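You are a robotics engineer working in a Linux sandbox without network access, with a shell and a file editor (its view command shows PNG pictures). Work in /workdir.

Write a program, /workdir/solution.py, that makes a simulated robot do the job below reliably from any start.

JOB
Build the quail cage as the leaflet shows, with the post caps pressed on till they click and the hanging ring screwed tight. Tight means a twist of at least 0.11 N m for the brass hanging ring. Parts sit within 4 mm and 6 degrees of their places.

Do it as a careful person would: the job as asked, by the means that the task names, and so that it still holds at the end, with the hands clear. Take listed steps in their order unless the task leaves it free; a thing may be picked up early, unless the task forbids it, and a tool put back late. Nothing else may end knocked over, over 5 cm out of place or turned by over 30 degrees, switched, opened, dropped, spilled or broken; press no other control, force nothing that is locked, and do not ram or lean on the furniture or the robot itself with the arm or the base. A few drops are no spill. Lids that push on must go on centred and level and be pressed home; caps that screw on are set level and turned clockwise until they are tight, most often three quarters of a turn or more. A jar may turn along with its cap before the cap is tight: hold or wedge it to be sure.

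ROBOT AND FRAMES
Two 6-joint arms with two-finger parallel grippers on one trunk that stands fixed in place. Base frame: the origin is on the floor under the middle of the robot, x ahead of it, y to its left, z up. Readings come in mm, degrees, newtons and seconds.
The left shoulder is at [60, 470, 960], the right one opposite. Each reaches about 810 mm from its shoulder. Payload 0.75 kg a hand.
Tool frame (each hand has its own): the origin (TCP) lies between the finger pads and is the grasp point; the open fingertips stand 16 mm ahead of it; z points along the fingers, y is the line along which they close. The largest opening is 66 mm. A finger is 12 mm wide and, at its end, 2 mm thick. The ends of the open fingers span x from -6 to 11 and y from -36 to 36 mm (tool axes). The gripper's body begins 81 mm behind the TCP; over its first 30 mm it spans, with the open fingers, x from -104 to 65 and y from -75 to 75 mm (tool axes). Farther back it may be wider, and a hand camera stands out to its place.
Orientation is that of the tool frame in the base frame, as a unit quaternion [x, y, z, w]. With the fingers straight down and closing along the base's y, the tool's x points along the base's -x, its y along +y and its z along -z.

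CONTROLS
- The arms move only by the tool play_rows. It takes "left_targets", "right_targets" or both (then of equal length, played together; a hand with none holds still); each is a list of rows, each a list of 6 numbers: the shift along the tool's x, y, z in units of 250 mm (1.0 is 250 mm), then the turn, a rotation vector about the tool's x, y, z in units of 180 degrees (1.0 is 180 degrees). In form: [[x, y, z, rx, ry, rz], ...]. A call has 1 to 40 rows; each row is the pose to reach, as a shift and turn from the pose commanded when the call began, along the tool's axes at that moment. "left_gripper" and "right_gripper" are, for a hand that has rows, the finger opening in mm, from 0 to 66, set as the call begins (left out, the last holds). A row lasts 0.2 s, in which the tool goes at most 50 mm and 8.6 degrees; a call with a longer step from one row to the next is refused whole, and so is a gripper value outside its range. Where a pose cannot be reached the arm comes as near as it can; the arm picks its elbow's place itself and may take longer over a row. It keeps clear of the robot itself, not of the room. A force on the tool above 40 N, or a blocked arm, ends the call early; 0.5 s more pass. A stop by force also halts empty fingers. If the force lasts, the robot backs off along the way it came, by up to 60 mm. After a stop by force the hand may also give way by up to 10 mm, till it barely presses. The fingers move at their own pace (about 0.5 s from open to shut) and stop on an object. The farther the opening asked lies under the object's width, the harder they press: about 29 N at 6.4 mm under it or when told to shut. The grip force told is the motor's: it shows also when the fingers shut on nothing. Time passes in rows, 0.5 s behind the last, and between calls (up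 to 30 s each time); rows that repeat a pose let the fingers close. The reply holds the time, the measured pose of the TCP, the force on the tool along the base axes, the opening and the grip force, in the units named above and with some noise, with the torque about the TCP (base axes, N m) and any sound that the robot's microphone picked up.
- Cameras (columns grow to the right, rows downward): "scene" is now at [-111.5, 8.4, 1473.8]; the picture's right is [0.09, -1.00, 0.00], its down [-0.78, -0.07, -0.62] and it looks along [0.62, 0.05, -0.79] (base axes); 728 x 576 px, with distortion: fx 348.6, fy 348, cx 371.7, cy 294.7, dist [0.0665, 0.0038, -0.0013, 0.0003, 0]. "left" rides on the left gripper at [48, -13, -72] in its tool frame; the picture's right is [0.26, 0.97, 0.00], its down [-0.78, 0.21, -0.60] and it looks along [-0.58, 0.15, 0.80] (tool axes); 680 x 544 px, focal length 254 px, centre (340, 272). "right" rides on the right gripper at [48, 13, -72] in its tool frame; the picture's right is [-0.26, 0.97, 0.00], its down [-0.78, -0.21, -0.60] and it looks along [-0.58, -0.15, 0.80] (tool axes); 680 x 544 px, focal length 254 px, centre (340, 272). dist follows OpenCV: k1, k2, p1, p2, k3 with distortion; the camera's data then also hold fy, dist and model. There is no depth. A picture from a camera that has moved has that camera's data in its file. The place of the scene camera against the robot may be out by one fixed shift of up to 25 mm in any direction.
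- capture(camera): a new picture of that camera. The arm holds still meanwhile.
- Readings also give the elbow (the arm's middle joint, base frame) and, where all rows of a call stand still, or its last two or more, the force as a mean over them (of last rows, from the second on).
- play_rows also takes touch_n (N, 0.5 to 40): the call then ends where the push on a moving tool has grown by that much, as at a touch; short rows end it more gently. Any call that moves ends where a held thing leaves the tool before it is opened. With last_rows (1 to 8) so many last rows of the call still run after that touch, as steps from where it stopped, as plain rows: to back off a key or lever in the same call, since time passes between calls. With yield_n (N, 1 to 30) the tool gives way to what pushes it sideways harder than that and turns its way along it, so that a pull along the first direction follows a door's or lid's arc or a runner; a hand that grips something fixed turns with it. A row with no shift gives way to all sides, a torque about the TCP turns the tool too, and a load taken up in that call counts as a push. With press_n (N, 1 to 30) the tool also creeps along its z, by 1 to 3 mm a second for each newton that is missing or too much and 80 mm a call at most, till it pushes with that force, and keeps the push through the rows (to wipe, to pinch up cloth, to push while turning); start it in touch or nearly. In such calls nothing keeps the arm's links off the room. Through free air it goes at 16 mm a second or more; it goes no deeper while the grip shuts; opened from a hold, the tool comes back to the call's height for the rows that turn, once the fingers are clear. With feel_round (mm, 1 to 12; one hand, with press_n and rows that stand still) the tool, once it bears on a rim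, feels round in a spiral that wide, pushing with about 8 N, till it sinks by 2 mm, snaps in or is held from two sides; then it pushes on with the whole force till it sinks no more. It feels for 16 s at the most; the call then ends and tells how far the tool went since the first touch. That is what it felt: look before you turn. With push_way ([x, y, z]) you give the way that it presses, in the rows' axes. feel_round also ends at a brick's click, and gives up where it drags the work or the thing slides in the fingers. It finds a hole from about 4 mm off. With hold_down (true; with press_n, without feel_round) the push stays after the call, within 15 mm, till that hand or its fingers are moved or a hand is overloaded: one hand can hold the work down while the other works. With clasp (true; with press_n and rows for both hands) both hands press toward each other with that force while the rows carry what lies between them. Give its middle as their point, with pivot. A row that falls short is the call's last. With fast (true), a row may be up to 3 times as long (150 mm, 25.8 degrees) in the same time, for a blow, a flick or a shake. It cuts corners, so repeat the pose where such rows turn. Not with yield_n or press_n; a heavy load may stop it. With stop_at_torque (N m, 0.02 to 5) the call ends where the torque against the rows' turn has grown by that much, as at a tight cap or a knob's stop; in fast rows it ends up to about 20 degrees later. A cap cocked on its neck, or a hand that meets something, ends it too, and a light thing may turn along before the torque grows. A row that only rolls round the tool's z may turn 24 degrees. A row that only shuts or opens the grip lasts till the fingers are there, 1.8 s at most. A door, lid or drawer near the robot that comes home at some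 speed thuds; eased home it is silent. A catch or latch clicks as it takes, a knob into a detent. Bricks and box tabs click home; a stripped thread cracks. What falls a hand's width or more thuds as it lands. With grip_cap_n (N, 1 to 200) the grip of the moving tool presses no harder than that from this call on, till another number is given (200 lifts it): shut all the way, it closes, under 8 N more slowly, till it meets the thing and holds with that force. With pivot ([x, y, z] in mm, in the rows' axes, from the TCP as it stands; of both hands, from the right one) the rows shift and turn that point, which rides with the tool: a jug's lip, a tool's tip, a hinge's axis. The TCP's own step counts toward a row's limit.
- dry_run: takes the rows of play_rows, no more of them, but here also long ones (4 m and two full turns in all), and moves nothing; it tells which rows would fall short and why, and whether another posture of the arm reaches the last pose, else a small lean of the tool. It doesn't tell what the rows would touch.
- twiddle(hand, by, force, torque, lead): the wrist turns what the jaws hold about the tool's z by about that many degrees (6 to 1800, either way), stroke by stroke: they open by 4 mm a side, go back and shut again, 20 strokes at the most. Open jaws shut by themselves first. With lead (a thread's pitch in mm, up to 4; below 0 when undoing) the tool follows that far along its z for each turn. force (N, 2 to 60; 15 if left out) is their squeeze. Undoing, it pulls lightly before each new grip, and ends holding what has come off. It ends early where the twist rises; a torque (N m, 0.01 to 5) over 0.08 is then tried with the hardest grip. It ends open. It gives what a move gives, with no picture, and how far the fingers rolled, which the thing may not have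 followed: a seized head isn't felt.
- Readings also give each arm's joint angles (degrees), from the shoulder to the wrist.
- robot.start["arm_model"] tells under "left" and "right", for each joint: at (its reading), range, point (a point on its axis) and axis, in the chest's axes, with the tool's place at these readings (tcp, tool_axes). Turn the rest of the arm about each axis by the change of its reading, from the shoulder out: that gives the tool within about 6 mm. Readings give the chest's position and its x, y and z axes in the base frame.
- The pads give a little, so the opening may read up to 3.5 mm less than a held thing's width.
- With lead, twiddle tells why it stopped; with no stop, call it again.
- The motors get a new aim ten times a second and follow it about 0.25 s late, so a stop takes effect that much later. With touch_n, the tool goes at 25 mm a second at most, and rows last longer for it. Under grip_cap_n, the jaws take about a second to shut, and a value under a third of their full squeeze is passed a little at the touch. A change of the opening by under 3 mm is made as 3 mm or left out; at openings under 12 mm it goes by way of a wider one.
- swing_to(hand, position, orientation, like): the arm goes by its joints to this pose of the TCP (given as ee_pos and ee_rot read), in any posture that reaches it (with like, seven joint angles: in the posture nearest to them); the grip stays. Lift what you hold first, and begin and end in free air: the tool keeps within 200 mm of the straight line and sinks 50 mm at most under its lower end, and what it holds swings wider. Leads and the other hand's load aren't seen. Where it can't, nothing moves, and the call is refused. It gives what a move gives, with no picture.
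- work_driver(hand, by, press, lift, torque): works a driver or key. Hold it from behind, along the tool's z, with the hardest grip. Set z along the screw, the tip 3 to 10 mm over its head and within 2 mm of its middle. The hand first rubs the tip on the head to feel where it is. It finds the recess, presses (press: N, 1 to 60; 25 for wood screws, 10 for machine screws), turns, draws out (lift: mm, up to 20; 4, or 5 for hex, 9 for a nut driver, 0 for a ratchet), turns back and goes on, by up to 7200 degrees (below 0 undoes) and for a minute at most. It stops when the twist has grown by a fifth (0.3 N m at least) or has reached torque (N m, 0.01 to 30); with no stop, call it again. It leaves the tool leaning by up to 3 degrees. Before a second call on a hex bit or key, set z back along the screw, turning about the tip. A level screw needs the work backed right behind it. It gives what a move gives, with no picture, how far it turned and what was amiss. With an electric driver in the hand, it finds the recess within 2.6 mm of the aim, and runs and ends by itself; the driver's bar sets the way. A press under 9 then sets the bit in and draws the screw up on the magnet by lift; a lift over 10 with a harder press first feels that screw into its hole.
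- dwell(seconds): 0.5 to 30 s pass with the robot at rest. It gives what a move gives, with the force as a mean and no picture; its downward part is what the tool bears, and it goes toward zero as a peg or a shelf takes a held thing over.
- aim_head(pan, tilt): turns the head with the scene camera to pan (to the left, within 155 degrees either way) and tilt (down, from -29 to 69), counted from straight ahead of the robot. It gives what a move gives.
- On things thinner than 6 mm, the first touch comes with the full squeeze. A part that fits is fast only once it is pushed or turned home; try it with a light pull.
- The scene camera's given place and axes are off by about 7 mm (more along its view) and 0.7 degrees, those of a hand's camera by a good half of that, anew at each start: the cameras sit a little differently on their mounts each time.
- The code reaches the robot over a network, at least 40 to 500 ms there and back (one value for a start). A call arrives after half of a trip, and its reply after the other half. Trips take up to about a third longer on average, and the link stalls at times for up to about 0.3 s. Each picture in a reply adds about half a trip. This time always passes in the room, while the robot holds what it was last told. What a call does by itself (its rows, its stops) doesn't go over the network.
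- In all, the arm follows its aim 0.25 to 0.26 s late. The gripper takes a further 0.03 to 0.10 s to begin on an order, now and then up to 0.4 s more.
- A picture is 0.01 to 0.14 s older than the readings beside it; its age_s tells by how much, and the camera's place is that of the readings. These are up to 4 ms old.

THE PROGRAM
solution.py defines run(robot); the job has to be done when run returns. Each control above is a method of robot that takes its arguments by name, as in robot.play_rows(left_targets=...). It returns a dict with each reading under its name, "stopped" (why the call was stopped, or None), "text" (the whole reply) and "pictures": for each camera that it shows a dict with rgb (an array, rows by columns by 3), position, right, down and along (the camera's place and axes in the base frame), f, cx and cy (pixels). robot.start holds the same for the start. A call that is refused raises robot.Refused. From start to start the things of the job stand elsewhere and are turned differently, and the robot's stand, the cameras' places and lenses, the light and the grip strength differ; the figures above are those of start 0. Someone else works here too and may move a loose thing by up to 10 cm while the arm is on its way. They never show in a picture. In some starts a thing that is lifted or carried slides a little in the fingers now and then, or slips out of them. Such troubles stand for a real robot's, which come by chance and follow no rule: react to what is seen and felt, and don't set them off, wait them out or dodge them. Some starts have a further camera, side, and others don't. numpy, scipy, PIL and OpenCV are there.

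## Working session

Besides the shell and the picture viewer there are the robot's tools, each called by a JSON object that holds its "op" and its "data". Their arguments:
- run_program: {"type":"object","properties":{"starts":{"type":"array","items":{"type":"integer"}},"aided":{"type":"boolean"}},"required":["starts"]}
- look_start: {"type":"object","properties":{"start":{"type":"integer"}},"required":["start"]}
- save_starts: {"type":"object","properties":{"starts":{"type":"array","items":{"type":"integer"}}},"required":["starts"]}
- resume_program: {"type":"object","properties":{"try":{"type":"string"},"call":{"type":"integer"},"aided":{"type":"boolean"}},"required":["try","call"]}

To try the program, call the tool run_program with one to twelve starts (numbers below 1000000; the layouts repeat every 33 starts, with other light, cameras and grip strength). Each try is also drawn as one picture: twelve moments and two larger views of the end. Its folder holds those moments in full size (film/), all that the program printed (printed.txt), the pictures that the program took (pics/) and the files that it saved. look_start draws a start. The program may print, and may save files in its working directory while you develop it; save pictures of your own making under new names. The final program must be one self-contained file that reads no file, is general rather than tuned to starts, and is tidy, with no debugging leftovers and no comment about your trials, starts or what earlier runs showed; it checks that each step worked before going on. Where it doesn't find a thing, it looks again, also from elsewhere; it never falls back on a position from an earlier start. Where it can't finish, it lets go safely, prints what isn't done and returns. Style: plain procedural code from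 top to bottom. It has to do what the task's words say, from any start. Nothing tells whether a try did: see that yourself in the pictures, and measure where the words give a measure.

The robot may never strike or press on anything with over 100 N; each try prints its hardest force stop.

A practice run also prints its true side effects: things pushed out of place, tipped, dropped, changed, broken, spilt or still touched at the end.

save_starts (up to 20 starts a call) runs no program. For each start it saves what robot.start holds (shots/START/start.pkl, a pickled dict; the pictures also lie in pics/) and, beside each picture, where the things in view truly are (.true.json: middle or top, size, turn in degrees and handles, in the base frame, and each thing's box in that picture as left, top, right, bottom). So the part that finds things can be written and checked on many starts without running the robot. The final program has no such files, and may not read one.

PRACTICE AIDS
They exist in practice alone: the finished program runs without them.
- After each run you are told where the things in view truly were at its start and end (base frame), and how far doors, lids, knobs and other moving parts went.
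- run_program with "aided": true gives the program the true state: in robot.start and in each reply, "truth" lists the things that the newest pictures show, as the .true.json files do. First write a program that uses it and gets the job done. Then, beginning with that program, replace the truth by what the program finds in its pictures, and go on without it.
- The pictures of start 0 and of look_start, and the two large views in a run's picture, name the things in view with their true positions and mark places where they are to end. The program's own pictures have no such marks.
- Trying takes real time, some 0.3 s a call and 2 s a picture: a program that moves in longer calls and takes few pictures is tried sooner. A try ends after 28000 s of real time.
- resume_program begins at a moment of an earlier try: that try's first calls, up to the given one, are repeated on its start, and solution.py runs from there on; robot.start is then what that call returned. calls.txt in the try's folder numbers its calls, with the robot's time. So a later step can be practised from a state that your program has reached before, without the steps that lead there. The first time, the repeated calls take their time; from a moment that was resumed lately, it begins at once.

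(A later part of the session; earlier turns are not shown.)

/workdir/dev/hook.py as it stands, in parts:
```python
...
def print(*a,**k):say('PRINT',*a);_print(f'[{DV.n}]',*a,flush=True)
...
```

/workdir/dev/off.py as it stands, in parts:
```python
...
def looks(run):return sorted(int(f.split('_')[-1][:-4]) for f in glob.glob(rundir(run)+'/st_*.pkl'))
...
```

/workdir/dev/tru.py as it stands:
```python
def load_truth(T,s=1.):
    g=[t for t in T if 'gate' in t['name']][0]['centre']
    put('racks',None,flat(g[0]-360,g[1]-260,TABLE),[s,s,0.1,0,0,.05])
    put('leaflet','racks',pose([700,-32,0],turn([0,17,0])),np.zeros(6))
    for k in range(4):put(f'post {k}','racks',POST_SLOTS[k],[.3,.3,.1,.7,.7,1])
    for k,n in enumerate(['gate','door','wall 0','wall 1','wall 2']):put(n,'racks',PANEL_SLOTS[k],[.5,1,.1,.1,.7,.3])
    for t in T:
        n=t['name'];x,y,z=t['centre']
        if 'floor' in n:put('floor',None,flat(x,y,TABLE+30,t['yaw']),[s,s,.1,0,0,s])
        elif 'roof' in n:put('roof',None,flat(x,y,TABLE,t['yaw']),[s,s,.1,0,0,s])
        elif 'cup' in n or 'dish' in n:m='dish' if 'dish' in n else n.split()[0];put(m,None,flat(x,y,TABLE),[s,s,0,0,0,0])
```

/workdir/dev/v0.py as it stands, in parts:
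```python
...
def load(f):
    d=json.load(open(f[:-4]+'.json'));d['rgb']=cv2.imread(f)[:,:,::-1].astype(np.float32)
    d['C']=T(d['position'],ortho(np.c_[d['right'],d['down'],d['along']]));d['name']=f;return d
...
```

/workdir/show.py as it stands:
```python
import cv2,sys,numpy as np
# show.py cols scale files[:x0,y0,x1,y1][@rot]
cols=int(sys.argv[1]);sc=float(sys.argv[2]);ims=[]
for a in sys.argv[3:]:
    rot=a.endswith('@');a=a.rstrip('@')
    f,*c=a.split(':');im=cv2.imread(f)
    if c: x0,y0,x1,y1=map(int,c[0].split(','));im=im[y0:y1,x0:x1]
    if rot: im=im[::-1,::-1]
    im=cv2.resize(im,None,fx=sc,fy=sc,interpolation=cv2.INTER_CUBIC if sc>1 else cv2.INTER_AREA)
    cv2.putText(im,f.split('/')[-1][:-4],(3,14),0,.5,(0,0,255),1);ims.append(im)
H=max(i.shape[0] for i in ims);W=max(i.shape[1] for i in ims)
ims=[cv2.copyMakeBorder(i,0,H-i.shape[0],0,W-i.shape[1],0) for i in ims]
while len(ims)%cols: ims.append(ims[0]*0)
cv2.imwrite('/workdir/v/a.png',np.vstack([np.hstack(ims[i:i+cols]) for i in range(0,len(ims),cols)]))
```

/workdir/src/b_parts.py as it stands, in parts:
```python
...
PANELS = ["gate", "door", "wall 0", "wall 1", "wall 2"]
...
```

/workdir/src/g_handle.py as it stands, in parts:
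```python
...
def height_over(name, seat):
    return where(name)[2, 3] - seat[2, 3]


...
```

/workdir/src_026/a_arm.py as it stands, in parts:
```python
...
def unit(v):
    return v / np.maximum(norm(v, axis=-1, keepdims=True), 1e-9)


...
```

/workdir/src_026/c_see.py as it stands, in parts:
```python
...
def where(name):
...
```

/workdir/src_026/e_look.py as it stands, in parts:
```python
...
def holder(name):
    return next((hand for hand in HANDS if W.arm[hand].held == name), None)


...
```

```bash
cd /workdir; python3 dev/lg.py 026_start106 835 900 | cut -c1-220 | head -70; ls runs/026_start106/ | grep "o_08[5-9]" | tr '\n' ' '; cat /tmp/t8.py; cat dev/off.py
```

```text
836 l gate=71 gate:[2. -0.8 0.1 0.2 -0.5 0.1] | gate[ 0.5 -2.7 -0.4]t1/1.1
840 try slid gate [0.2 2.1 -1. -0.2 0. 0.]
840 rl dish=100 blue=62 yellow=100 p0=79 p1=46 p2=89 p3=40 f=30 gate=82 | F[-0.2 -1.5] gate[ 0.3 0.5 -0.8]t1/0.6
844 rl dish=83 blue=63 yellow=74 p0=62 p1=46 p2=52 p3=72 f=65 gate=63 gate:[1.7 0. 1.2 -0.1 0.5 -0.2] | F[ 1.1 -2. ] gate[-0.6 2.2 -0.3]t0/0.4
844 splay -1.1 h 152.8
854 lowered to 126.4
856 try slid gate [-0.2 2.4 0.5 0.9 -0.1 -0.1]
856 rl dish=100 blue=63 yellow=77 p0=69 p1=49 p2=32 p3=63 f=57 gate=54 | F[ 1.5 -2.2] post 2[-2.8 1.5 -0.6]t2/0.5 gate[-1.7 3.2 -1.3]t1/0.7
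863 lowered to 40.4
863 go_on 40.4
868 try slid gate [1.5 -0. -0.1 0. 0.6 -0.6]
868 rl dish=100 blue=62 yellow=87 p0=77 p1=51 p2=45 p3=50 f=65 gate=82 p 1:[-0.3 0.3 0.1 -1.6 0.2 -0.] | F[ 0.9 -2.1] post 0[-0.5 -5.1 -1.6]t3/0.4 post 2[-2.2 6.9 -0.6]t4/1.7 post 3[ 0.1 4.8 -0.4]t3/0.1 gate[ -1.5 1.8 -1
868 splay -3.5 h -0.1
868 splay -3.5 h -0.1
868 splay -3.5 h -0.1
868 sits gate True [2.8 0.1]
868 CK place_panel door front
868 splay -3.5 h -69.9
868 splay -3.5 h -69.9
868 splay -3.5 h -69.9
872 l door=46 | door[ 1.5 -3.8 -0.2]t0/0.5
874 l door=51 | door[ 0.3 -3.5 -0.2]t0/0.5
877 fingers 0 2.6 27.0
879 l door=80 | door[-1.2 -5.4 -0.7]t0/0.2
884 try slid floor [0.2 0. 0. 0. 0. 0.6]
884 rl dish=96 p2=53 p3=21 f=16 door=78 | F[ 1.2 -2.1] post 0[-1.3 -4.2 -1.7]t3/0.3 post 2[-1.2 7.6 -0.6]t4/1.7 post 3[ 0.9 4. -0.4]t3/0.1 door[-1.7 -1.1 -1. ]t0/0.8
888 rl dish=99 blue=70 yellow=100 p0=78 p1=60 p2=54 p3=35 f=35 door=87 p 0:[-0.3 0. -0. -2.8 0. 0.1] | F[ 0.6 -1.8] post 2[-1. 7.2 -0.6]t4/1.9 post 3[ 0.6 4.3 -0.3]t3/0.1 door[ 0.1 0.9 -0.6]t0/0.5
894 rl dish=100 blue=63 yellow=100 p0=69 p2=35 p3=32 f=73 door=82 | F[ 0.3 -2.1] post 2[-1.1 7. -0.6]t4/1.9 post 3[ 0.4 4.5 -0.3]t3/0.1 door[-0.5 0.6 -0.9]t0/0.6
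894 splay 3.7 h 105.1
o_0855.jpg o_0856.jpg o_0867.jpg o_0868.jpg o_0872.jpg o_0874.jpg o_0879.jpg o_0883.jpg o_0884.jpg o_0887.jpg o_0888.jpg o_0893.jpg o_0894.jpg exec(open('dev/off.py').read())
import sys
def sd(n):
    M,J=locate(n);S=speeds(J-locate('racks')[1],M[:3,3]);Jr=(J-locate('racks')[1])[3:]
    return np.sqrt(np.diag(S@W.P@S.T)).round(1),np.sqrt(np.diag(Jr@W.P@Jr.T)).round(2)
of,os_=fit,search
def fit(pic,name,least=.45,aligned=False):
    a=where('floor').copy();p=carry(where('post 0'),[0,0,150]);r=of(pic,name,least,aligned);b=where('floor')
    if r is not None:print('  fit',pic.camera,name,round(r,2),'floor d',(b-a)[:3,3].round(1),round(yaw_of(b),2),'peg',carry(where('post 0'),[0,0,150]).round(1),sd('floor'))
    return r
def search(pic,view,J,least=0):
    r=os_(pic,view,J,least) if least else os_(pic,view,J);print('  search',pic.camera,len(view.u),least,(J@r).round(2));return r
load_state(sys.argv[1],int(sys.argv[2]))
# offline helpers on top of the real core
import sys,glob,json,pickle,os,time
os.environ['OMP_NUM_THREADS']='1'
for f in sorted(glob.glob('/workdir/src/*.py')): exec(compile(open(f).read(),f,'exec'))
np.set_printoptions(precision=2,suppress=True,linewidth=200)
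def loadpic(f):
    d=json.load(open(f[:-4]+'.json'));d['rgb']=cv2.imread(f)[:,:,::-1].copy();return d
def truth(st):
    T={}
    for f in sorted(glob.glob(f'/workdir/shots/{st}/pics/*.true.json')):
        for t in json.load(open(f))['things']:T[t['name'],tuple(t['centre'])]=t
    return list(T.values())
def overlay(pic,names=None,sc=1):
    im=cv2.resize(np.clip(pic.rgb,0,255).astype(np.uint8)[:,:,::-1],None,fx=sc,fy=sc,interpolation=cv2.INTER_CUBIC);C=where(pic.eye);w=solids();b=arm_balls_seen(pic.camera)
    for n in names or [n for n in W.bodies if known(n)]:
        v=visible_edges(pic,C,n,where(n),w,b)
        if not len(v.u):continue
        o,c=edge_offsets(pic,v,1.)
        for p,ok in zip(v.u,(c>0)&(abs(o)<1)):cv2.circle(im,tuple(int(a) for a in np.rint((p+.5)*sc-.5)),1 if sc>1 else 0,(0,255,0) if ok else (255,0,255),-1)
    cs=cv2.findContours(cv2.resize(pic.hidden.astype(np.uint8),None,fx=sc,fy=sc),cv2.RETR_LIST,cv2.CHAIN_APPROX_NONE)[0];cv2.drawContours(im,cs,-1,(0,255,255),1)
    return im
def sheet(ims,cols,f='/workdir/v/a.png'):
    H=max(i.shape[0] for i in ims);Wd=max(i.shape[1] for i in ims);ims=[cv2.copyMakeBorder(i,0,H-i.shape[0],0,Wd-i.shape[1],0) for i in ims]
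    while len(ims)%cols:ims.append(ims[0]*0)
    cv2.imwrite(f,np.vstack([np.hstack(ims[i:i+cols]) for i in range(0,len(ims),cols)]))
def rectify(pic,C,o,ax,ay,xr,yr,sc=6,grid=10):
    xs=np.arange(xr[0],xr[1],1/sc);ys=np.arange(yr[1],yr[0],-1/sc);X,Y=np.meshgrid(xs,ys)
    u=project(pic,C,np.array(o)+X[...,None]*np.array(ax)+Y[...,None]*np.array(ay)).astype(np.float32)
    im=np.clip(cv2.remap(pic.rgb,u,None,cv2.INTER_CUBIC)*1.25,0,255).astype(np.uint8)[:,:,::-1].copy();g=im.copy()
    for x in range(-(-xr[0]//grid)*grid,xr[1],grid):k=int(round((x-xr[0])*sc));cv2.line(g,(k,0),(k,9999),(0,255,0),1);cv2.putText(im,str(x),(k+1,10),0,.35,(0,255,255));cv2.putText(g,str(x),(k+1,10),0,.35,(0,255,255))
    for y in range(-(-yr[0]//grid)*grid,yr[1],grid):k=int(round((yr[1]-y)*sc));cv2.line(g,(0,k),(9999,k),(0,255,0),1);cv2.putText(im,str(y),(0,k-1),0,.35,(0,255,255));cv2.putText(g,str(y),(0,k-1),0,.35,(0,255,255))
    return cv2.addWeighted(im,.7,g,.3,0)
def from_truth(st):
    begin(SimpleNamespace(start=pickle.load(open(f'/workdir/shots/{st}/start.pkl','rb'))));T=truth(st);load_truth(T,.3);return T
def feed(f,opening=66):
    h=f.split('_')[-1][:-4];d=loadpic(f);q=backward(h,camera_pose(d)@inv(W.arm[h].mount));note_joints(h,q);W.arm[h].opening=opening
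    o=OTHER[h];W.arm[o].q=np.array([-30,-30,100,0,90,0.])
    return develop(h,d)
exec(open('/workdir/dev/tru.py').read())
def rundir(run):return glob.glob(f'/workdir/runs/{run}')[0] if glob.glob(f'/workdir/runs/{run}') else glob.glob(f'/workdir/runs/{run}*')[0]
def picfiles(d):
    caps=[int(l.split()[0]) for l in open(d+'/calls.txt') if 'capture' in l];fs=[f for f in sorted(glob.glob(d+'/pics/*.png'),key=lambda f:int(f.split('/')[-1].split('_')[0])) if '/000_' not in f]
    return dict(zip(caps[::-1],fs[::-1]))
def serve(d,n,cams):
    F=picfiles(d);P={c:loadpic(F[n-len(cams)+1+i]) for i,c in enumerate(cams)}
    W.robot=SimpleNamespace(capture=lambda camera:dict(pictures=P))
def load_ck(run,n=None):
    d=rundir(run);n=n or max(int(f.split('_')[-1][:-4]) for f in glob.glob(d+'/ck_*.pkl'))
    vars(W).update(pickle.load(open(f'{d}/ck_{n}.pkl','rb'))[1]);W.shapes=make_shapes();W.grasps=make_grasps();W.pics=[]
def load_state(run,n,reorder=0):
    """state saved before the look that ended with call n; redoes that look and returns its shares"""
    d=rundir(run);n,st,cams,names,suspects=pickle.load(open(f'{d}/st_{n}.pkl','rb'));vars(W).update(st);W.shapes=make_shapes();W.grasps=make_grasps()
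    if reorder:names=list(dict.fromkeys([a for a in landmarks() if a in names]+names))
    serve(d,n,cams);return look(cams,names,suspects)
def looks(run):return sorted(int(f.split('_')[-1][:-4]) for f in glob.glob(rundir(run)+'/st_*.pkl'))
def crop(pic,name,R=45,size=300,over=True):
    C=where(pic.eye);m=middle_ball(name,where(name))[0,:3];u0=project(pic,C,m);r=pic.f*R/max((m-C[:3,3])@C[:3,2],30);sc=size/2/r
    im=cv2.warpAffine(np.clip(pic.rgb,0,255).astype(np.uint8)[:,:,::-1].copy(),np.array([[sc,0,size/2-sc*u0[0]],[0,sc,size/2-sc*u0[1]]]),(size,size),flags=cv2.INTER_CUBIC)
    v=visible_edges(pic,C,name,where(name),solids(),arm_balls_seen(pic.camera))
    if len(v.u) and over:
        o,c=edge_offsets(pic,v,1.)
        for u,ok in zip(v.u,(c>0)&(abs(o)<1)):cv2.circle(im,tuple(((u-u0)*sc+size/2).astype(int).tolist()),1,(0,255,0) if ok else (255,0,255),-1)
    return im
def load_fk(L,n=None):
    d=f'/tmp/fk/{L}';n=n or max(int(f.split('_')[-1][:-4]) for f in glob.glob(d+'/ck_*.pkl'))
    vars(W).update(pickle.load(open(f'{d}/ck_{n}.pkl','rb'))[1]);W.shapes=make_shapes();W.grasps=make_grasps();W.pics=[]
```

```bash
cd /workdir; cat src/c_see.py
```

```text
# ---------------------------------------------------------------- the filter

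JOINT_OFFSET = np.array([0.8, 0.8, 0.8, 2.2, 2.2, 2.0])  # standard deviations before anything is seen
JOINT_PLAY = np.array([0.14, 0.14, 0.16, 0.22, 0.3, 0.22])  # what changes from one posture to the next


def new_block(spread):
    """Appends unknowns with these standard deviations to the filter and returns their slice."""
    block = slice(len(W.x), len(W.x) + len(spread))
    W.x = np.r_[W.x, np.zeros(len(spread))]
    W.P = np.pad(W.P, (0, len(spread)))
    W.P[block, block] = np.diag(np.square(spread))
    return block


def kind(name):
    return name.split()[0]


def known(name):
    return name in W.bodies and W.bodies[name].present


def put(name, parent, local, spread):
    """Notes that a body lies at this pose on its parent: a body, a hand or None, the room."""
    if name not in W.bodies:
        W.bodies[name] = SimpleNamespace(block=new_block(spread))
    body = W.bodies[name]
    body.parent, body.local, body.present = parent, local, kind(name) in W.shapes
    W.x[body.block] = W.P[body.block, :] = W.P[:, body.block] = 0
    loosen(name, spread)


def loosen(name, spread):
    block = W.bodies[name].block
    W.P[block, block] += np.diag(np.square(spread))


def shift(name, local, spread):
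    """Notes that a body has moved to about this pose on its parent."""
    W.bodies[name].local, W.x[W.bodies[name].block] = local, 0
    loosen(name, spread)


def belief():
    return W.x.copy(), W.P.copy(), {name: body.local for name, body in W.bodies.items()}, W.shares


def believe(x, P, poses, shares):
    W.x, W.P, W.shares = x.copy(), P.copy(), shares
    for name, local in poses.items():
        W.bodies[name].local = local


def joint_error(hand):
    return W.x[W.arm[hand].offset] + W.x[W.arm[hand].play]


def angles(hand):
    """The true joint angles, as far as they are known."""
    return W.arm[hand].q + joint_error(hand)


def locate(name):
    """True pose of a body, hand or camera, and its twist for a unit change of each unknown."""
    if name is None:
        return np.eye(4), np.zeros((6, len(W.x)))
    if name in HANDS:
        arm, J = W.arm[name], locate(name + " base")[1]
        tool, points, axes = links(name, angles(name))
        J[:, arm.offset] = J[:, arm.play] = twists(points, axes)
        return tool, J
    body, M = W.bodies[name], where(name)
    parent, J = locate(body.parent)
    J[:, body.block] = np.hstack([np.vstack([parent[:3, :3], np.zeros((3, 3))]), twists(M[:3, 3], parent[:3, :3].T)])
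    return M, J


def where(name):
    if name is None:
        return np.eye(4)
    if name in HANDS:
        return forward(name, angles(name))
    body = W.bodies[name]
    change = W.x[body.block]
    return where(body.parent) @ pose(body.local[:3, 3] + change[:3], turn(change[3:]) @ body.local[:3, :3])


def note_joints(hand, q):
    """Takes in new joint angles; the farther the arm went, the less is known of its play."""
    arm = W.arm[hand]
    kept = np.exp(-np.abs(q - arm.q).sum() / 60)
    W.x[arm.play] *= kept
    W.P[arm.play, :] *= kept
    W.P[:, arm.play] *= kept
    W.P[arm.play, arm.play] += np.diag(JOINT_PLAY ** 2 * (1 - kept ** 2))
    arm.q = q


# ---------------------------------------------------------------- pictures and rays

FINGER_HULLS = ([(-1, 0, 16), (6.4, 0, 16), (8.7, 2, 16), (-3, 2, 16), (-27, 7, -56), (-16, 32, -56),
                 (21, 32, -50), (30, 6, -50)],
                [(x, y, z) for y in (4, 38) for x, z in ((26, -36), (35, -42), (35, -54), (27, -75), (-27, -75),
                                                         (-27, -50))])
FINGER_EDGES = (((6.4, 0.03, 16), (-1, 0.03, 16), (0, -1, 1)), ((-1, 0.03, 16), (-17.6, 4.66, -30), (-1, -1, 0)),
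                ((8.66, 2.04, 16), (13.9, 13.53, -10), (1, 1, 0)))  # from, to, way out; y counts from the pad


def camera_pose(data):
    u, _, vt = np.linalg.svd(np.array([data["right"], data["down"], data["along"]]).T)
    return pose(data["position"], u @ vt)


def project(pic, C, points):
    local = (points - C[:3, 3]) @ C[:3, :3]
    return local[..., :2] / np.maximum(local[..., 2:], 1.0) * pic.f + pic.centre


def back_project(pic, C, pixels, height):
    rays = np.c_[(np.reshape(pixels, (-1, 2)) - pic.centre) / pic.f, np.ones(np.size(pixels) // 2)] @ C[:3, :3].T
    return C[:3, 3] + rays * (height - C[2, 3]) / np.minimum(rays[:, 2:], -1e-3)


def lens_of(camera, data):
    """A picture without its pixels."""
    return SimpleNamespace(camera=camera, eye=camera + " eye", f=data["f"], size=np.array(data["rgb"].shape[1::-1]),
                           centre=np.array([data["cx"], data["cy"]]) - 0.5, hidden=None, slopes={})


def finger_mask(pic):
    mask = np.zeros(pic.size[::-1], np.uint8)
    if pic.camera in HANDS:
        mount, half = inv(where(pic.camera)) @ where(pic.eye), W.arm[pic.camera].opening / 2
        for hull in FINGER_HULLS:
            for side in (-1, 1):
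                u = project(pic, mount, (np.array(hull) + [0, half, 0]) * [1, side, 1])
                cv2.fillConvexPoly(mask, cv2.convexHull(np.clip(u, -4000, 4000).astype(np.int32)), 1)
        mask[-60:] = 1  # the gripper's body may show here
    return cv2.dilate(mask, np.ones((7, 7), np.uint8)) > 0


def develop(camera, data):
    """Makes a picture free of distortion and colour cast, by the colour of the table or else of the wood."""
    pic = lens_of(camera, data)
    rgb = np.ascontiguousarray(data["rgb"])
    if "dist" in data:
        K = np.array([[pic.f, 0, pic.centre[0]], [0, data.get("fy", pic.f), pic.centre[1]], [0, 0, 1]])
        ideal = K.copy()
        ideal[1, 1] = pic.f
        maps = cv2.initUndistortRectifyMap(K, np.array(data["dist"]), None, ideal, tuple(pic.size), cv2.CV_32FC1)
        rgb = cv2.remap(rgb, *maps, cv2.INTER_CUBIC, borderMode=cv2.BORDER_REPLICATE)
    pic.hidden = finger_mask(pic)
    grid = np.stack(np.meshgrid(*(np.arange(4, n, 10) for n in pic.size)), -1).reshape(-1, 2)
    C = where(pic.eye)
    spots = back_project(pic, C, grid, TABLE)
    on_table = (spots[:, 0] > 270) & (spots[:, 0] < 700) & (np.abs(spots[:, 1] - 50) < 520)
    due = first_hits(C[:3, 3], spots, solids(), arm_balls_seen(camera))[1]
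    for colour, usable in (("walnut", True), ("table", on_table)):
        some = grid[usable & (due == COLOURS[colour]).all(1) & ~pic.hidden[grid[:, 1], grid[:, 0]]]
        if len(some) > (60 if colour == "table" else 300):
            W.gain[camera] = COLOURS[colour] / np.maximum(np.median(rgb[some[:, 1], some[:, 0]], axis=0), 10)
    pic.rgb = rgb.astype(np.float32) * W.gain[camera].astype(np.float32)
    return pic


def solids(without="", moved=None):
    """The solids in the room but for a body and what rides on it; moved gives other poses for some bodies."""
    rows, axes, owners = [], [], []
    for name, body in W.bodies.items():
        if body.present and without not in family_line(name):
            M, own = (moved[name] if name in (moved or ()) else where(name)), W.shapes[kind(name)].solids
            rows.append(np.c_[carry(M, own[:, :3]), own[:, 3:]])
            axes.append(np.broadcast_to(M[:3, :3], (len(own), 3, 3)))
            owners += [name] * len(own)
    rows = np.vstack(rows)
    return SimpleNamespace(middle=rows[:, :3], axes=np.vstack(axes), half=rows[:, 3:6], round=rows[:, 6] > 0,
                           opaque=rows[:, 7] > 0, colour=rows[:, 8:], owner=np.array(owners))


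def first_hits(eye, points, world, balls, skip=None):
    """Distance along each ray from the eye through a point to the first solid, and that solid's colour.
    The arms' balls are black. The round solids of the body skip are passed through."""
    rays = unit(points - eye)
    reach, colour = np.full(len(rays), np.inf), np.tile(np.array(COLOURS["table"], float), (len(rays), 1))
    towards = world.middle - eye
    miss = (towards ** 2).sum(1) - np.maximum(rays @ towards.T, 0) ** 2
    ray, k = np.nonzero((miss < (world.half ** 2).sum(1)) & world.opaque & ~(world.round & (world.owner == skip)))
    start = -np.einsum("ki,kij->kj", towards[k], world.axes[k])
    way = np.einsum("ki,kij->kj", rays[ray], world.axes[k]) + 1e-9
    ends = np.stack([(-world.half[k] - start) / way, (world.half[k] - start) / way])
    enter, leave = ends.min(0), ends.max(0)
    a, b = (way[:, :2] ** 2).sum(1), (way * start)[:, :2].sum(1)
    root = np.sqrt(np.maximum(b * b - a * ((start[:, :2] ** 2).sum(1) - world.half[k, 0] ** 2), 0))
    enter = np.maximum(enter.max(1), np.where(world.round[k], (-b - root) / a, 0))
    leave = np.minimum(leave.min(1), np.where(world.round[k], (-b + root) / a, np.inf))
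    order = np.nonzero(enter < leave)[0]
    order = order[np.argsort(-enter[order])]
    reach[ray[order]], colour[ray[order]] = enter[order], world.colour[k[order]]
    if len(balls):
        towards = balls[:, :3] - eye
        along = rays @ towards.T
        nearest = np.where((along > 0) & ((towards ** 2).sum(1) - along ** 2 < balls[:, 3] ** 2), along, np.inf).min(1)
        colour[nearest < reach] = 0
        reach = np.minimum(reach, nearest)
    return reach, colour


def inside(pic, u, border=4):
    ok = (u > border).all(-1) & (u < pic.size - 1 - border).all(-1)
    if pic.hidden is not None:
        k = np.clip(u, 0, pic.size - 1).astype(int)
        ok &= ~pic.hidden[k[..., 1], k[..., 0]]
    return ok


def edge_view(pic, C, points, along, out):
    """Pixels of edge samples, their outward normals in the picture, and how they move with the points."""
    u = project(pic, C, points)
    local = (points - C[:3, 3]) @ C[:3, :3]
    depth = np.maximum(local[:, 2], 1.0)[:, None, None]
    slope = pic.f / depth * (C[:3, :2].T - local[:, :2, None] / depth * C[:3, 2])
    normal = unit(np.einsum("nij,nj->ni", slope, along))[:, ::-1] * [1, -1]
    normal *= np.where(np.einsum("ni,nij,nj->n", normal, slope, out) < 0, -1, 1)[:, None]
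    motion = np.concatenate([slope, cross(points[:, None], slope)], axis=2)
    return SimpleNamespace(points=points, u=u, normal=normal, motion=motion,
                           row=np.einsum("ni,nij->nj", normal, motion))


def visible_edges(pic, C, name, M, world, balls):
    """Those edges of a body at the pose M that should show in the picture, with their colour contrast."""
    own, eye = W.shapes[kind(name)], C[:3, 3]
    edges = own.edges if M[2, 2] > 0.7 else own.tipped
    sight = carry(inv(M), eye) - edges[:, :3]
    edges = edges[(sight * edges[:, 9:12]).sum(1) * (sight * edges[:, 12:15]).sum(1) < 0]
    points = carry(M, edges[:, :3])
    keep = inside(pic, project(pic, C, points)) & ((points - eye) @ C[:3, 2] > 25)
    edges, points = edges[keep], points[keep]
    along, out = edges[:, 3:6] @ M[:3, :3].T, edges[:, 6:9] @ M[:3, :3].T
    distance, sight = norm(points - eye, axis=1), unit(points - eye)
    aside = unit(cross(along, sight))
    aside *= np.sign((aside * out).sum(1))[:, None]
    painted = edges[:, 18:].any(1)
    nudge = np.where(painted, 0, 1.5 * distance / pic.f)[:, None] * aside
    reach, beyond = first_hits(eye, points + nudge, world, balls, name)
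    beyond[painted] = edges[painted, 18:]
    step, shade = beyond - edges[:, 15:18], unit(beyond + edges[:, 15:18])
    weights = step - 0.7 * (step * shade).sum(1)[:, None] * shade
    contrast = (unit(weights) * step).sum(1)
    keep = (reach > distance - 1.5) & beyond.any(1) & (contrast > 12) & (norm(cross(along, sight), axis=1) > 0.15)
    keep &= ~painted | ((-sight @ M[:3, :3] * edges[:, 9:12]).sum(1) > 0.25)
    view = edge_view(pic, C, points[keep], along[keep], out[keep])
    view.weights, view.contrast = unit(weights[keep]), contrast[keep]
    return view


def finger_edges(pic):
    tool, half, rows = where(pic.camera), W.arm[pic.camera].opening / 2, []
    for start, end, out in np.array(FINGER_EDGES):
        for side in (-1, 1):
            points = start + np.linspace(0.2, 0.8, 10)[:, None] * (end - start) + [0, half, 0]
            rows.append(np.hstack([points, np.tile(np.r_[unit(end - start), out], (10, 1))]) * np.tile([1, side, 1], 3))
    rows = np.vstack(rows)
    view = edge_view(pic, where(pic.eye), carry(tool, rows[:, :3]), rows[:, 3:6] @ tool[:3, :3].T,
                     rows[:, 6:] @ tool[:3, :3].T)
    view.weights, view.contrast = np.full((len(rows), 3), 3 ** -0.5), np.full(len(rows), 150.0)
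    return view


# ---------------------------------------------------------------- fitting edges

def edge_scores(pic, view, u, blur):
    """How well (0 to 1) the picture shows the view's edges if they lie at the pixels u[guess, sample]."""
    if blur not in pic.slopes:
        soft = cv2.GaussianBlur(pic.rgb, (0, 0), blur) * (2.5 * np.hypot(blur, 1))
        pic.slopes[blur] = np.concatenate(np.gradient(soft, axis=(1, 0)), axis=2).reshape(-1, 6)
    k = np.clip(np.rint(u), 0, pic.size - 1).astype(np.int32)
    wanted = (view.normal[:, :, None] * (view.weights / view.contrast[:, None])[:, None]).reshape(-1, 6)
    strength = np.einsum("gnk,nk->gn", pic.slopes[blur][k[..., 1] * pic.size[0] + k[..., 0]], wanted.astype(np.float32))
    return np.clip(strength * 1.6, -0.2, 1)


def thinned(view, count):
    keep = np.unique(np.linspace(0, len(view.u) - 1, count).astype(int))
    return SimpleNamespace(**{key: value[keep] for key, value in vars(view).items()})


def joint_view(pic, C, names):
    """The visible edges of several bodies, as one view."""
    world, balls = solids(), arm_balls_seen(pic.camera)
    views = [vars(visible_edges(pic, C, name, where(name), world, balls)) for name in names]
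    return SimpleNamespace(**{key: np.concatenate([view[key] for view in views]) for key in views[0]})


def search(pic, view, J, least_sway=1.2):
    """Draws changes of the unknowns from their spread and narrows them down to the one that fits best."""
    view = thinned(view, 120)
    values, vectors = np.linalg.eigh(J @ W.P @ J.T)
    keep = values > 1e-12
    root = vectors[:, keep] * np.sqrt(values[keep])
    motion = view.motion @ root
    sway = np.sqrt((motion ** 2).sum((1, 2)).mean())
    if sway < least_sway:
        return np.zeros(len(W.x))
    guesses = W.dice.normal(size=(int(np.clip(12 * sway ** 2, 150, 2500)), keep.sum())) * 1.3
    guesses[0] = 0
    jitter = np.linalg.cholesky(inv(np.einsum("nik,nil->kl", motion, motion) / len(motion) + 4 * np.eye(keep.sum())))
    for blur in [b for b in (4, 4, 2, 2, 1, 1) if b <= max(min(sway / 2, norm(view.u.std(0)) / 5), 1)]:
        u = view.u + (guesses @ motion.reshape(-1, keep.sum()).T).reshape(len(guesses), -1, 2)
        merit = edge_scores(pic, view, u, blur).mean(1) - 0.006 * (guesses ** 2).sum(1)
        best = guesses[np.argsort(-merit)[:12]]
        steps = 0.7 * blur * W.dice.normal(size=(360, keep.sum())) @ jitter.T
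        guesses = np.vstack([guesses[:1], best, np.repeat(best, 30, 0) + steps])
    return W.P @ J.T @ (vectors[:, keep] / np.sqrt(values[keep])) @ best[0]


def edge_offsets(pic, view, window):
    """For each sample, how far out along its normal the edge lies (pixels), and how clearly it shows."""
    s = np.arange(-5, 5.01, 0.5)
    tangent = view.normal[:, ::-1] * [1, -1]
    grid = (view.u[:, None, None] + s[:, None, None] * view.normal[:, None, None]
            + np.array([-1, 0, 1])[:, None] * tangent[:, None, None]).astype(np.float32).reshape(len(view.u), -1, 2)
    colours = cv2.remap(pic.rgb, grid, None, cv2.INTER_CUBIC, borderMode=cv2.BORDER_REPLICATE)
    level = np.einsum("nsk,nk->ns", colours.reshape(len(view.u), len(s), 3, 3).mean(2), view.weights)
    rise, s = level[:, 4:] - level[:, :-4], s[3:-3]
    before, here, after = rise[:, :-2], rise[:, 1:-1], rise[:, 2:]
    peak = np.where((here >= before) & (here > after), np.minimum(here / view.contrast[:, None], 0.8), 0)
    at = np.arange(len(peak)), (peak * np.exp(-0.5 * (s / window) ** 2)).argmax(1)
    offset = s[at[1]] + 0.25 * (before - after)[at] / np.minimum((before - 2 * here + after)[at], -1e-6)
    clear = np.where((peak[at] > 0.12) & (here[at] > 4), np.minimum(peak[at] / 0.35, 1), 0)
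    return np.where(clear > 0, offset, 0), clear


def information(view, weight):
    """Weighted normal equations of a twist. Neighbouring samples err alike, so many count little more than
    some, and the whole outline may be too wide or too narrow."""
    weight = weight / 0.35 ** 2 / (1 + weight.sum() / 40)
    rows = view.row - weight @ view.row / (weight.sum() + 0.25 ** -2)
    return (rows * weight[:, None]).T


def fit(pic, name, least=0.45, aligned=False):
    """Fits a body (or the fingers, for a hand's name) to a picture. Returns the share of its edges that were
    found, or None if too little of it is in view. Below the share least, nothing is changed. If the cage has been
    aligned as a whole, a part of it is searched for only within its own play."""
    prior, balls, share = W.x.copy(), arm_balls_seen(pic.camera), None
    for window in (0, 2.5, 1.5, 1.0):
        (C, JC), (M, JM) = locate(pic.eye), locate(name)
        J = JM - JC
        view = finger_edges(pic) if name in HANDS else visible_edges(pic, C, name, M, solids(), balls)
        if len(view.u) < 12:
            W.x = prior
            return share and 0.0
        if not window:
            if aligned:
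                J = (JM - locate(W.bodies[name].parent)[1]) * (name != "floor")
            W.x = prior + search(pic, view, J)
            share = 1.0
            continue
        offset, clear = edge_offsets(pic, view, window)
        PJ, done, twist = W.P @ J.T, J @ (W.x - prior), np.zeros(6)
        for _ in range(4):
            miss = offset - view.row @ twist
            gather = information(view, clear / (1 + (miss / (0.6 * window)) ** 2) ** 2)
            H = gather @ view.row
            damp = inv(np.eye(6) + H @ J @ PJ)
            pull = damp @ (gather @ offset + H @ done)
            twist = J @ PJ @ pull - done
        W.x = prior + PJ @ pull
        share = np.mean((clear > 0) & (np.abs(offset - view.row @ twist) < 1.0))
    if share < least or pull @ J @ PJ @ pull > 40:
        W.x = prior
        return min(share, least - 0.01)
    W.P -= PJ @ damp @ H @ PJ.T
    W.P = (W.P + W.P.T) / 2
    return share


def family_line(name):
    """The body and all that it rides on."""
    return [name] + (family_line(W.bodies[name].parent) if name in W.bodies else [])


def with_riders(name):
    """The body and all that rides on it."""
    return [other for other in PARTS if known(other) and name in family_line(other)]


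# ---------------------------------------------------------------- the arms as balls

HAND_BALLS = np.array([(x, y, -98, 19) for x in (-14, 16) for y in (-58, -29, 0, 29, 58)]
                      + [(48, 0, -97, 18), (-48, 0, -104, 24), (-80, 0, -108, 27), (-55, 0, -140, 30),
                         (0, 0, -130, 33), (0, 0, -165, 33), (0, 0, -200, 38)], float)
FINGER_BALLS = np.array([(0.5, 1.4, 14.4, 1.6), (5, 1.4, 14.4, 1.6), (-1, 3, 9, 3), (6.5, 3, 9, 3), (-2, 5, 2, 4.5),
                         (7.5, 5, 2, 4.5), (-3, 8, -7, 6), (8.5, 8, -7, 6), (-5, 12, -19, 9), (10.5, 12, -19, 9),
                         (-7, 17, -35, 13), (13, 17, -35, 13), (-10, 21, -55, 17), (17, 21, -52, 17),
                         (-8, 22, -74, 18), (12, 22, -74, 18)], float)


def hand_balls(hand, opening):
    """Balls (middle, radius) that cover the hand, in the tool's frame."""
    finger = FINGER_BALLS + [0, opening / 2, 0, 0]
    return np.vstack([finger, finger * [1, -1, 1, 1], HAND_BALLS, [*W.bodies[hand + " eye"].local[:3, 3], 18]])


def arm_balls(hand, q, on_tool):
    tool, points, _ = links(hand, q)
    share = np.linspace(0, 1, 8)[:, None]
    tube = np.vstack([points[1] + share[4:] * (points[2] - points[1]), points[2] + share[1:] * (points[3] - points[2])])
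    return np.vstack([np.c_[carry(tool, on_tool[:, :3]), on_tool[:, 3]], np.c_[tube, np.full(len(tube), 42.0)]])


def arm_balls_seen(camera):
    return np.vstack([arm_balls(h, angles(h), hand_balls(h, W.arm[h].opening)) for h in HANDS if h != camera])
```

```bash
cd /workdir; python3 show.py 2 1.0 runs/026_start106/o_0855.jpg runs/026_start106/o_0856.jpg runs/026_start106/o_0867.jpg runs/026_start106/o_0868.jpg
```

```text
(no output)
```

View /workdir/v/a.png

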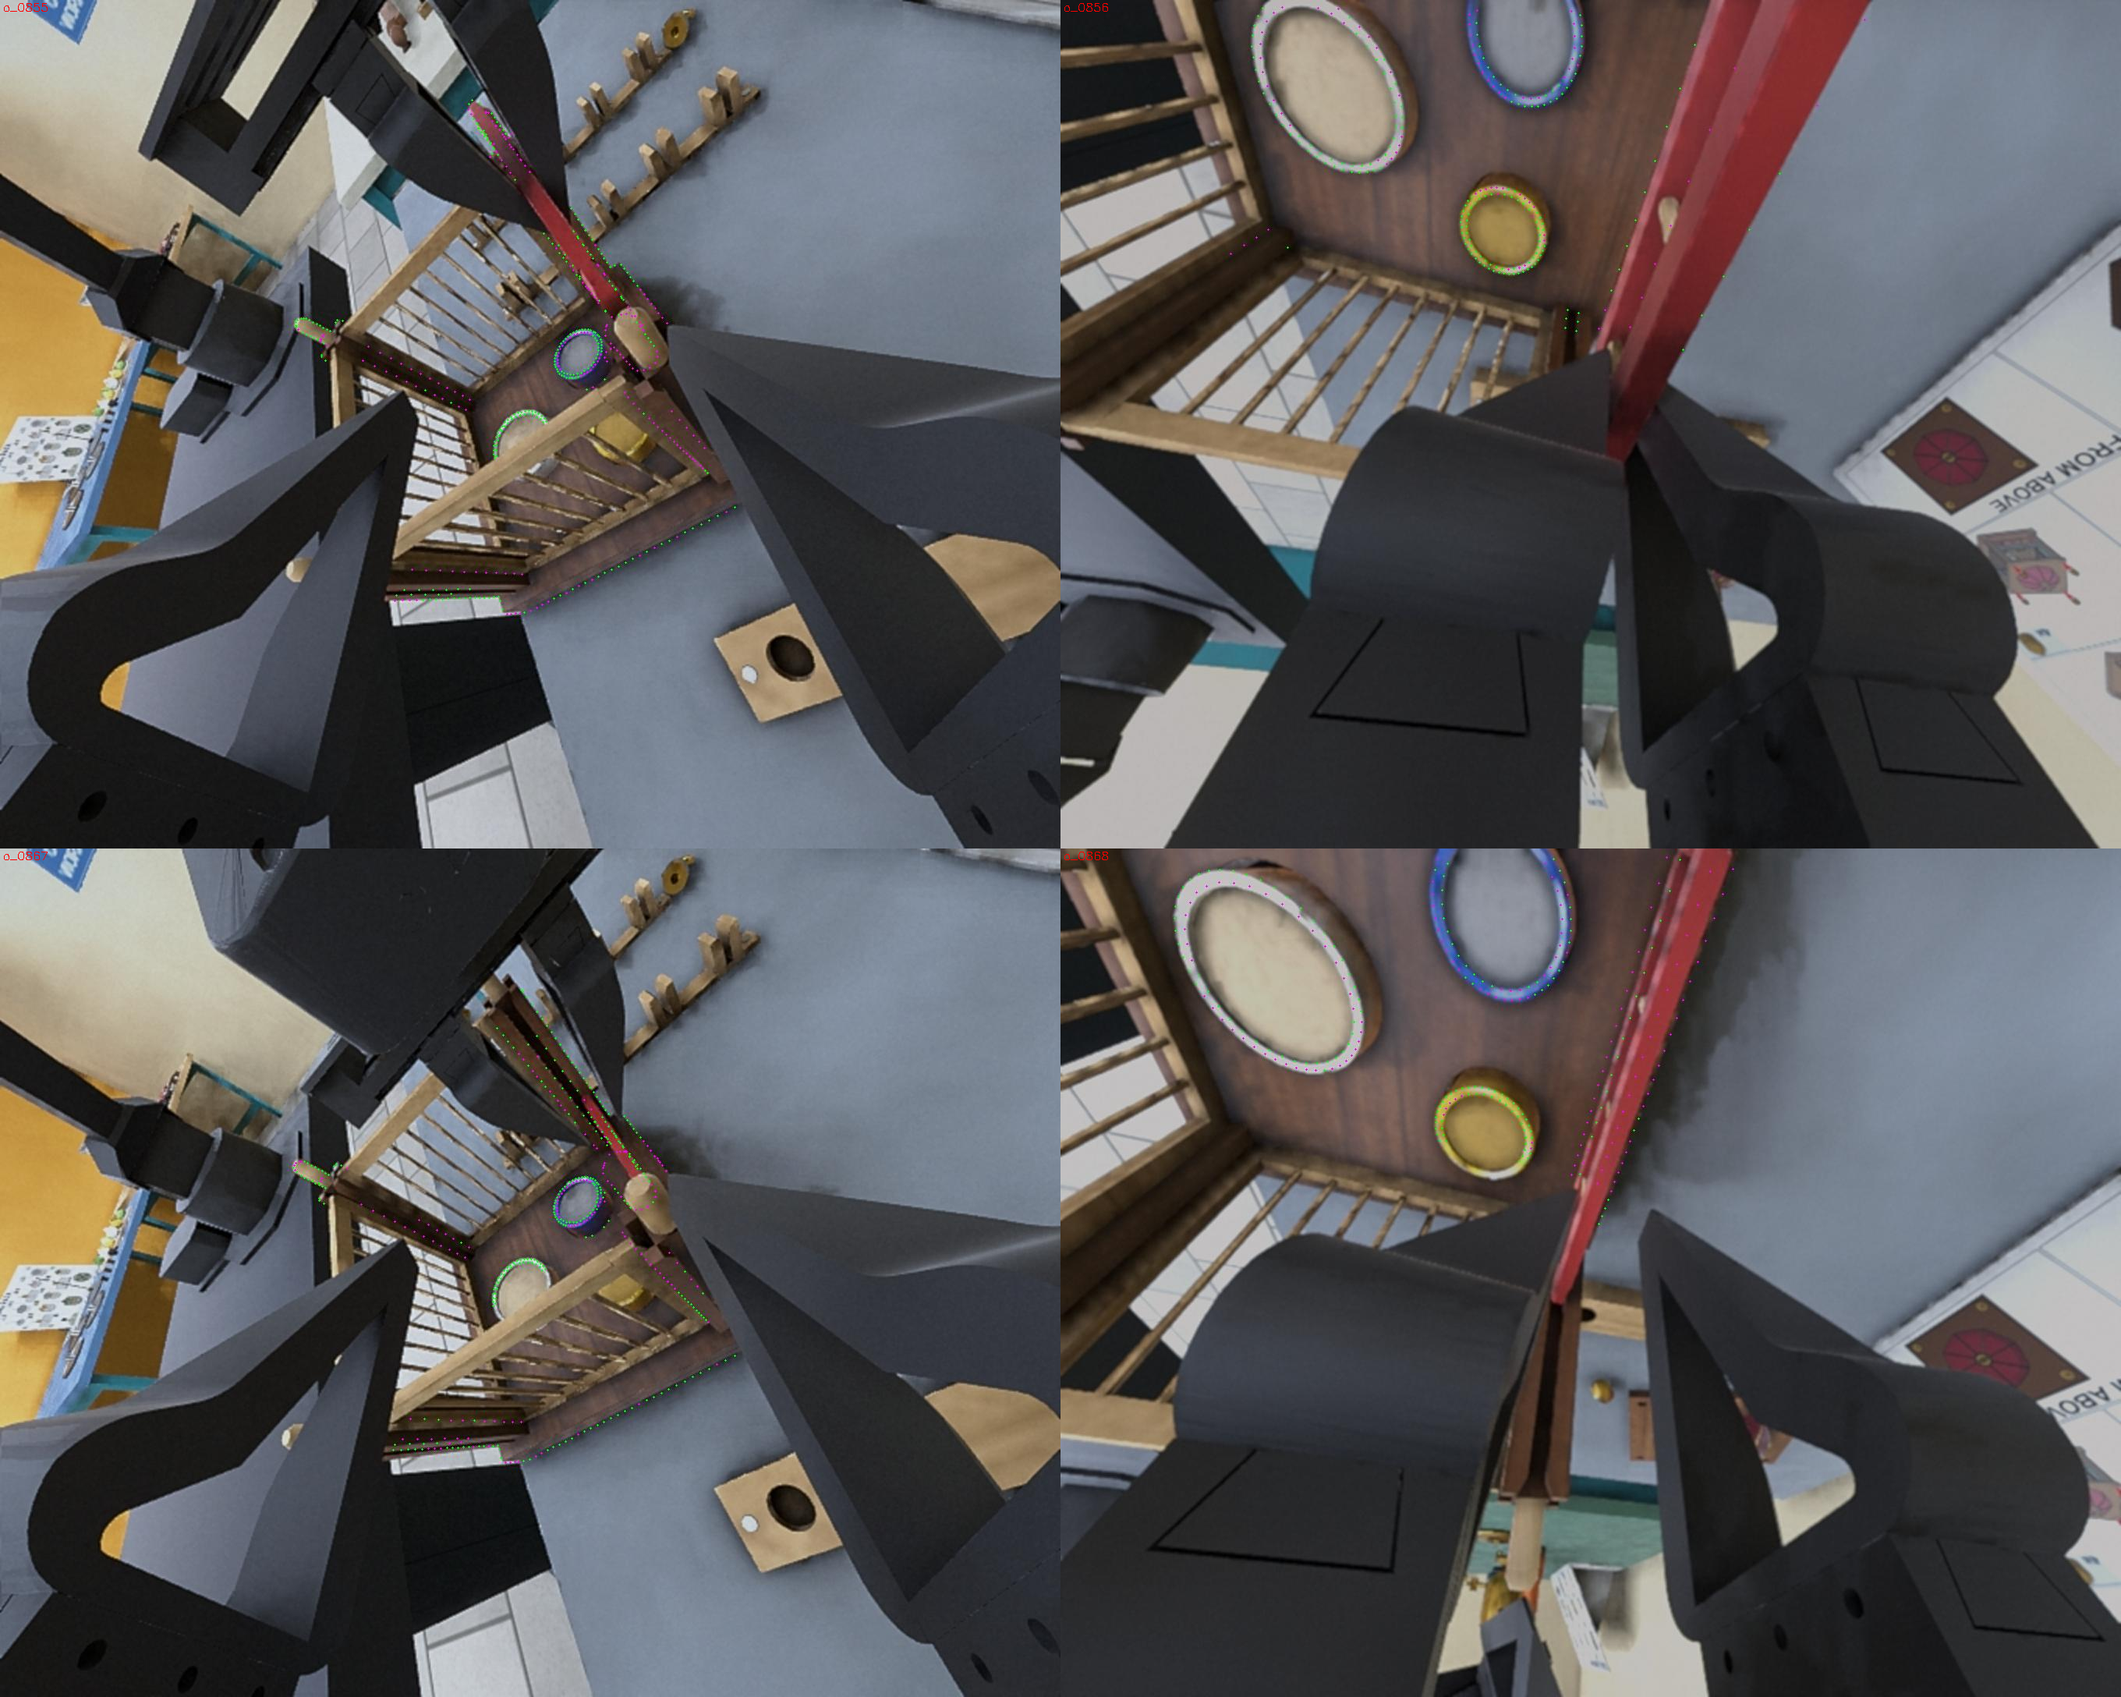

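```bash
cd /workdir; cat > /tmp/eo.py <<'E'
exec(open('dev/off.py').read())
for d in sorted(glob.glob('runs/026_*')):
    out=[];last=None
    for n in looks(d[5:]):
        try:n,st,cams,names,sus=pickle.load(open(f'{d}/st_{n}.pkl','rb'))
        except Exception:continue
        p=[x for x in names if x in PANELS]
        if len(cams)!=2 or len(p)!=1 or p[0]!=names[-1]:continue
        vars(W).update(st);M=where(p[0]);f=abs(unit((where(cams[0]+' eye')-M)[:3,3])@M[:3,1])
        if p[0]!=last:out.append('| '+p[0][:1]+p[0][-1]);last=p[0]
        out.append('%d%s'%(f*10,'h' if holder(p[0]) and height_over(p[0],where('floor'))>141 else 'i' if holder(p[0]) else 'L'))
    print(d[-3:],' '.join(out))
E
timeout 500 python3 /tmp/eo.py; grep -c "" runs/026_start106/log.txt; grep -h "find_stud\|SPOIL" runs/026_*/log.txt | cut -c1-80
```

```text
100 | w2 3h 5h 3h 1h 1i 1L | w0 8h 2h 4h 4i 3L | w1 3h 3h 3i 2L | ge 5h 7h 7i 5L | dr 5h 0h 0i 0L
104 | w0 5h 6h 5i 4L | w1 4h 6h 6i 4L | w2 4h 5h 4i 3L | ge 7h 2h 2i 2L | dr 7h 3h 3i 2L
106 | w0 9h 6h 4h 4h 4h 5h 4i 3L 5h 4h 4h 6h 4h 6h 4h 5h 5h 5i 4L | w1 1h 6h 3h 6h 2h 1i 1L | w2 9h 6h 5h 5h 4h 6h 5i 4L | ge 6h 0h 0i 0L | dr 3h 7h 2h 2i 1L 6L 4L
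107 | w0 6h 3h 5h 5i 3L 3L | w1 4h 7h 4h 7h 7i 5L
109 | w0 5h 4h 7h 4i 6i 6i 4L | w1 5h 7h 7i 5L | w2 4h 7h 2h 2i 1L | ge 6h 0h 5h 3h 4h 4i 3L | dr 5h 4h 5h 5h 5h 5i 3L
111 | w0 6h 1h 6h 1h 4h 3i 2L | w1 6h 5h 4h 6h 4h 4i 2L | w2 5h 2h 5h 5i 3L 4L | ge 5h 7h 6i 5L | dr 6h 5h 5i 4L
114 | w0 5h 2h 2i 1L | w1 4h 4h 5h 5i 4L | w2 4h 4h 4h 4h 6h 6i 5L | ge 6h 2h 2i 1L | dr 4h 3h 3i 2L
118 | w0 5h 2h 4h 4i 3L | w2 9h 2h 7h 6i 5L | w1 3h 8h 8i 6L | ge 6h 0h 0i 0L | dr 7h 1h 1i 1L
119 | w0 3h 5h 0h 4h 3h 2i 2L 3h 4h 5h 0h 5h 4i 3L | w1 6h 4h 5h 5h 6h 5i 4L | w2 1h 5h 4h 6h 3h 3i 2L | ge 8h 1h 1i 0L | dr 4h 7h 7i 6L
123 | w0 5h 3h 3i 2L | w2 5h 2h 6h 5i 4L | w1 5h 6h 3h 3h 3i 2L | ge 6h 4h 5h 5i 5i 4L 4L 2L | dr 5h 4h 4i 3L
125 | w0 4h 4h 3i 2L | w2 2h 5h 5i 3L | w1 2h 8h 1h 1i 1L | ge 6h 5h 6h 6i 4L | dr 4h 5h 5i 4L
130 | w0 6h 6h 6i 4L | w2 6h 1h 1i 1L | w1 5h 1h 1i 0L | ge 6h 5h 5h 4h 9h 9i 6L | dr 7h 5h 6h 5h 6h 6i 4L
762
[1023 1895s] SPOIL [-2.16  1.45]
[1029 1906s]   find_stud True 8.8 > 4.4
[845 1518s]   find_stud True 0.3 > 0.3
[1103 2173s]   find_stud True 1.8 > 1.8
[915 1483s]   find_stud True 1.4 > 1.4
[904 1685s] SPOIL [ 2.39 -1.03]
[923 1711s]   find_stud False 7.8 > 7.3
[945 1754s]   find_stud True 0.7 > 0.7
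[912 1715s]   find_stud True 1.3 > 1.3
[984 1583s] SPOIL [ 2.36 -1.09]
[998 1599s]   find_stud True 10.8 > 3.1
[983 1903s]   find_stud True 1.8 > 1.8
[892 1394s]   find_stud True 0.6 > 0.6
[942 1434s]   find_stud True 2.6 > 2.6
```

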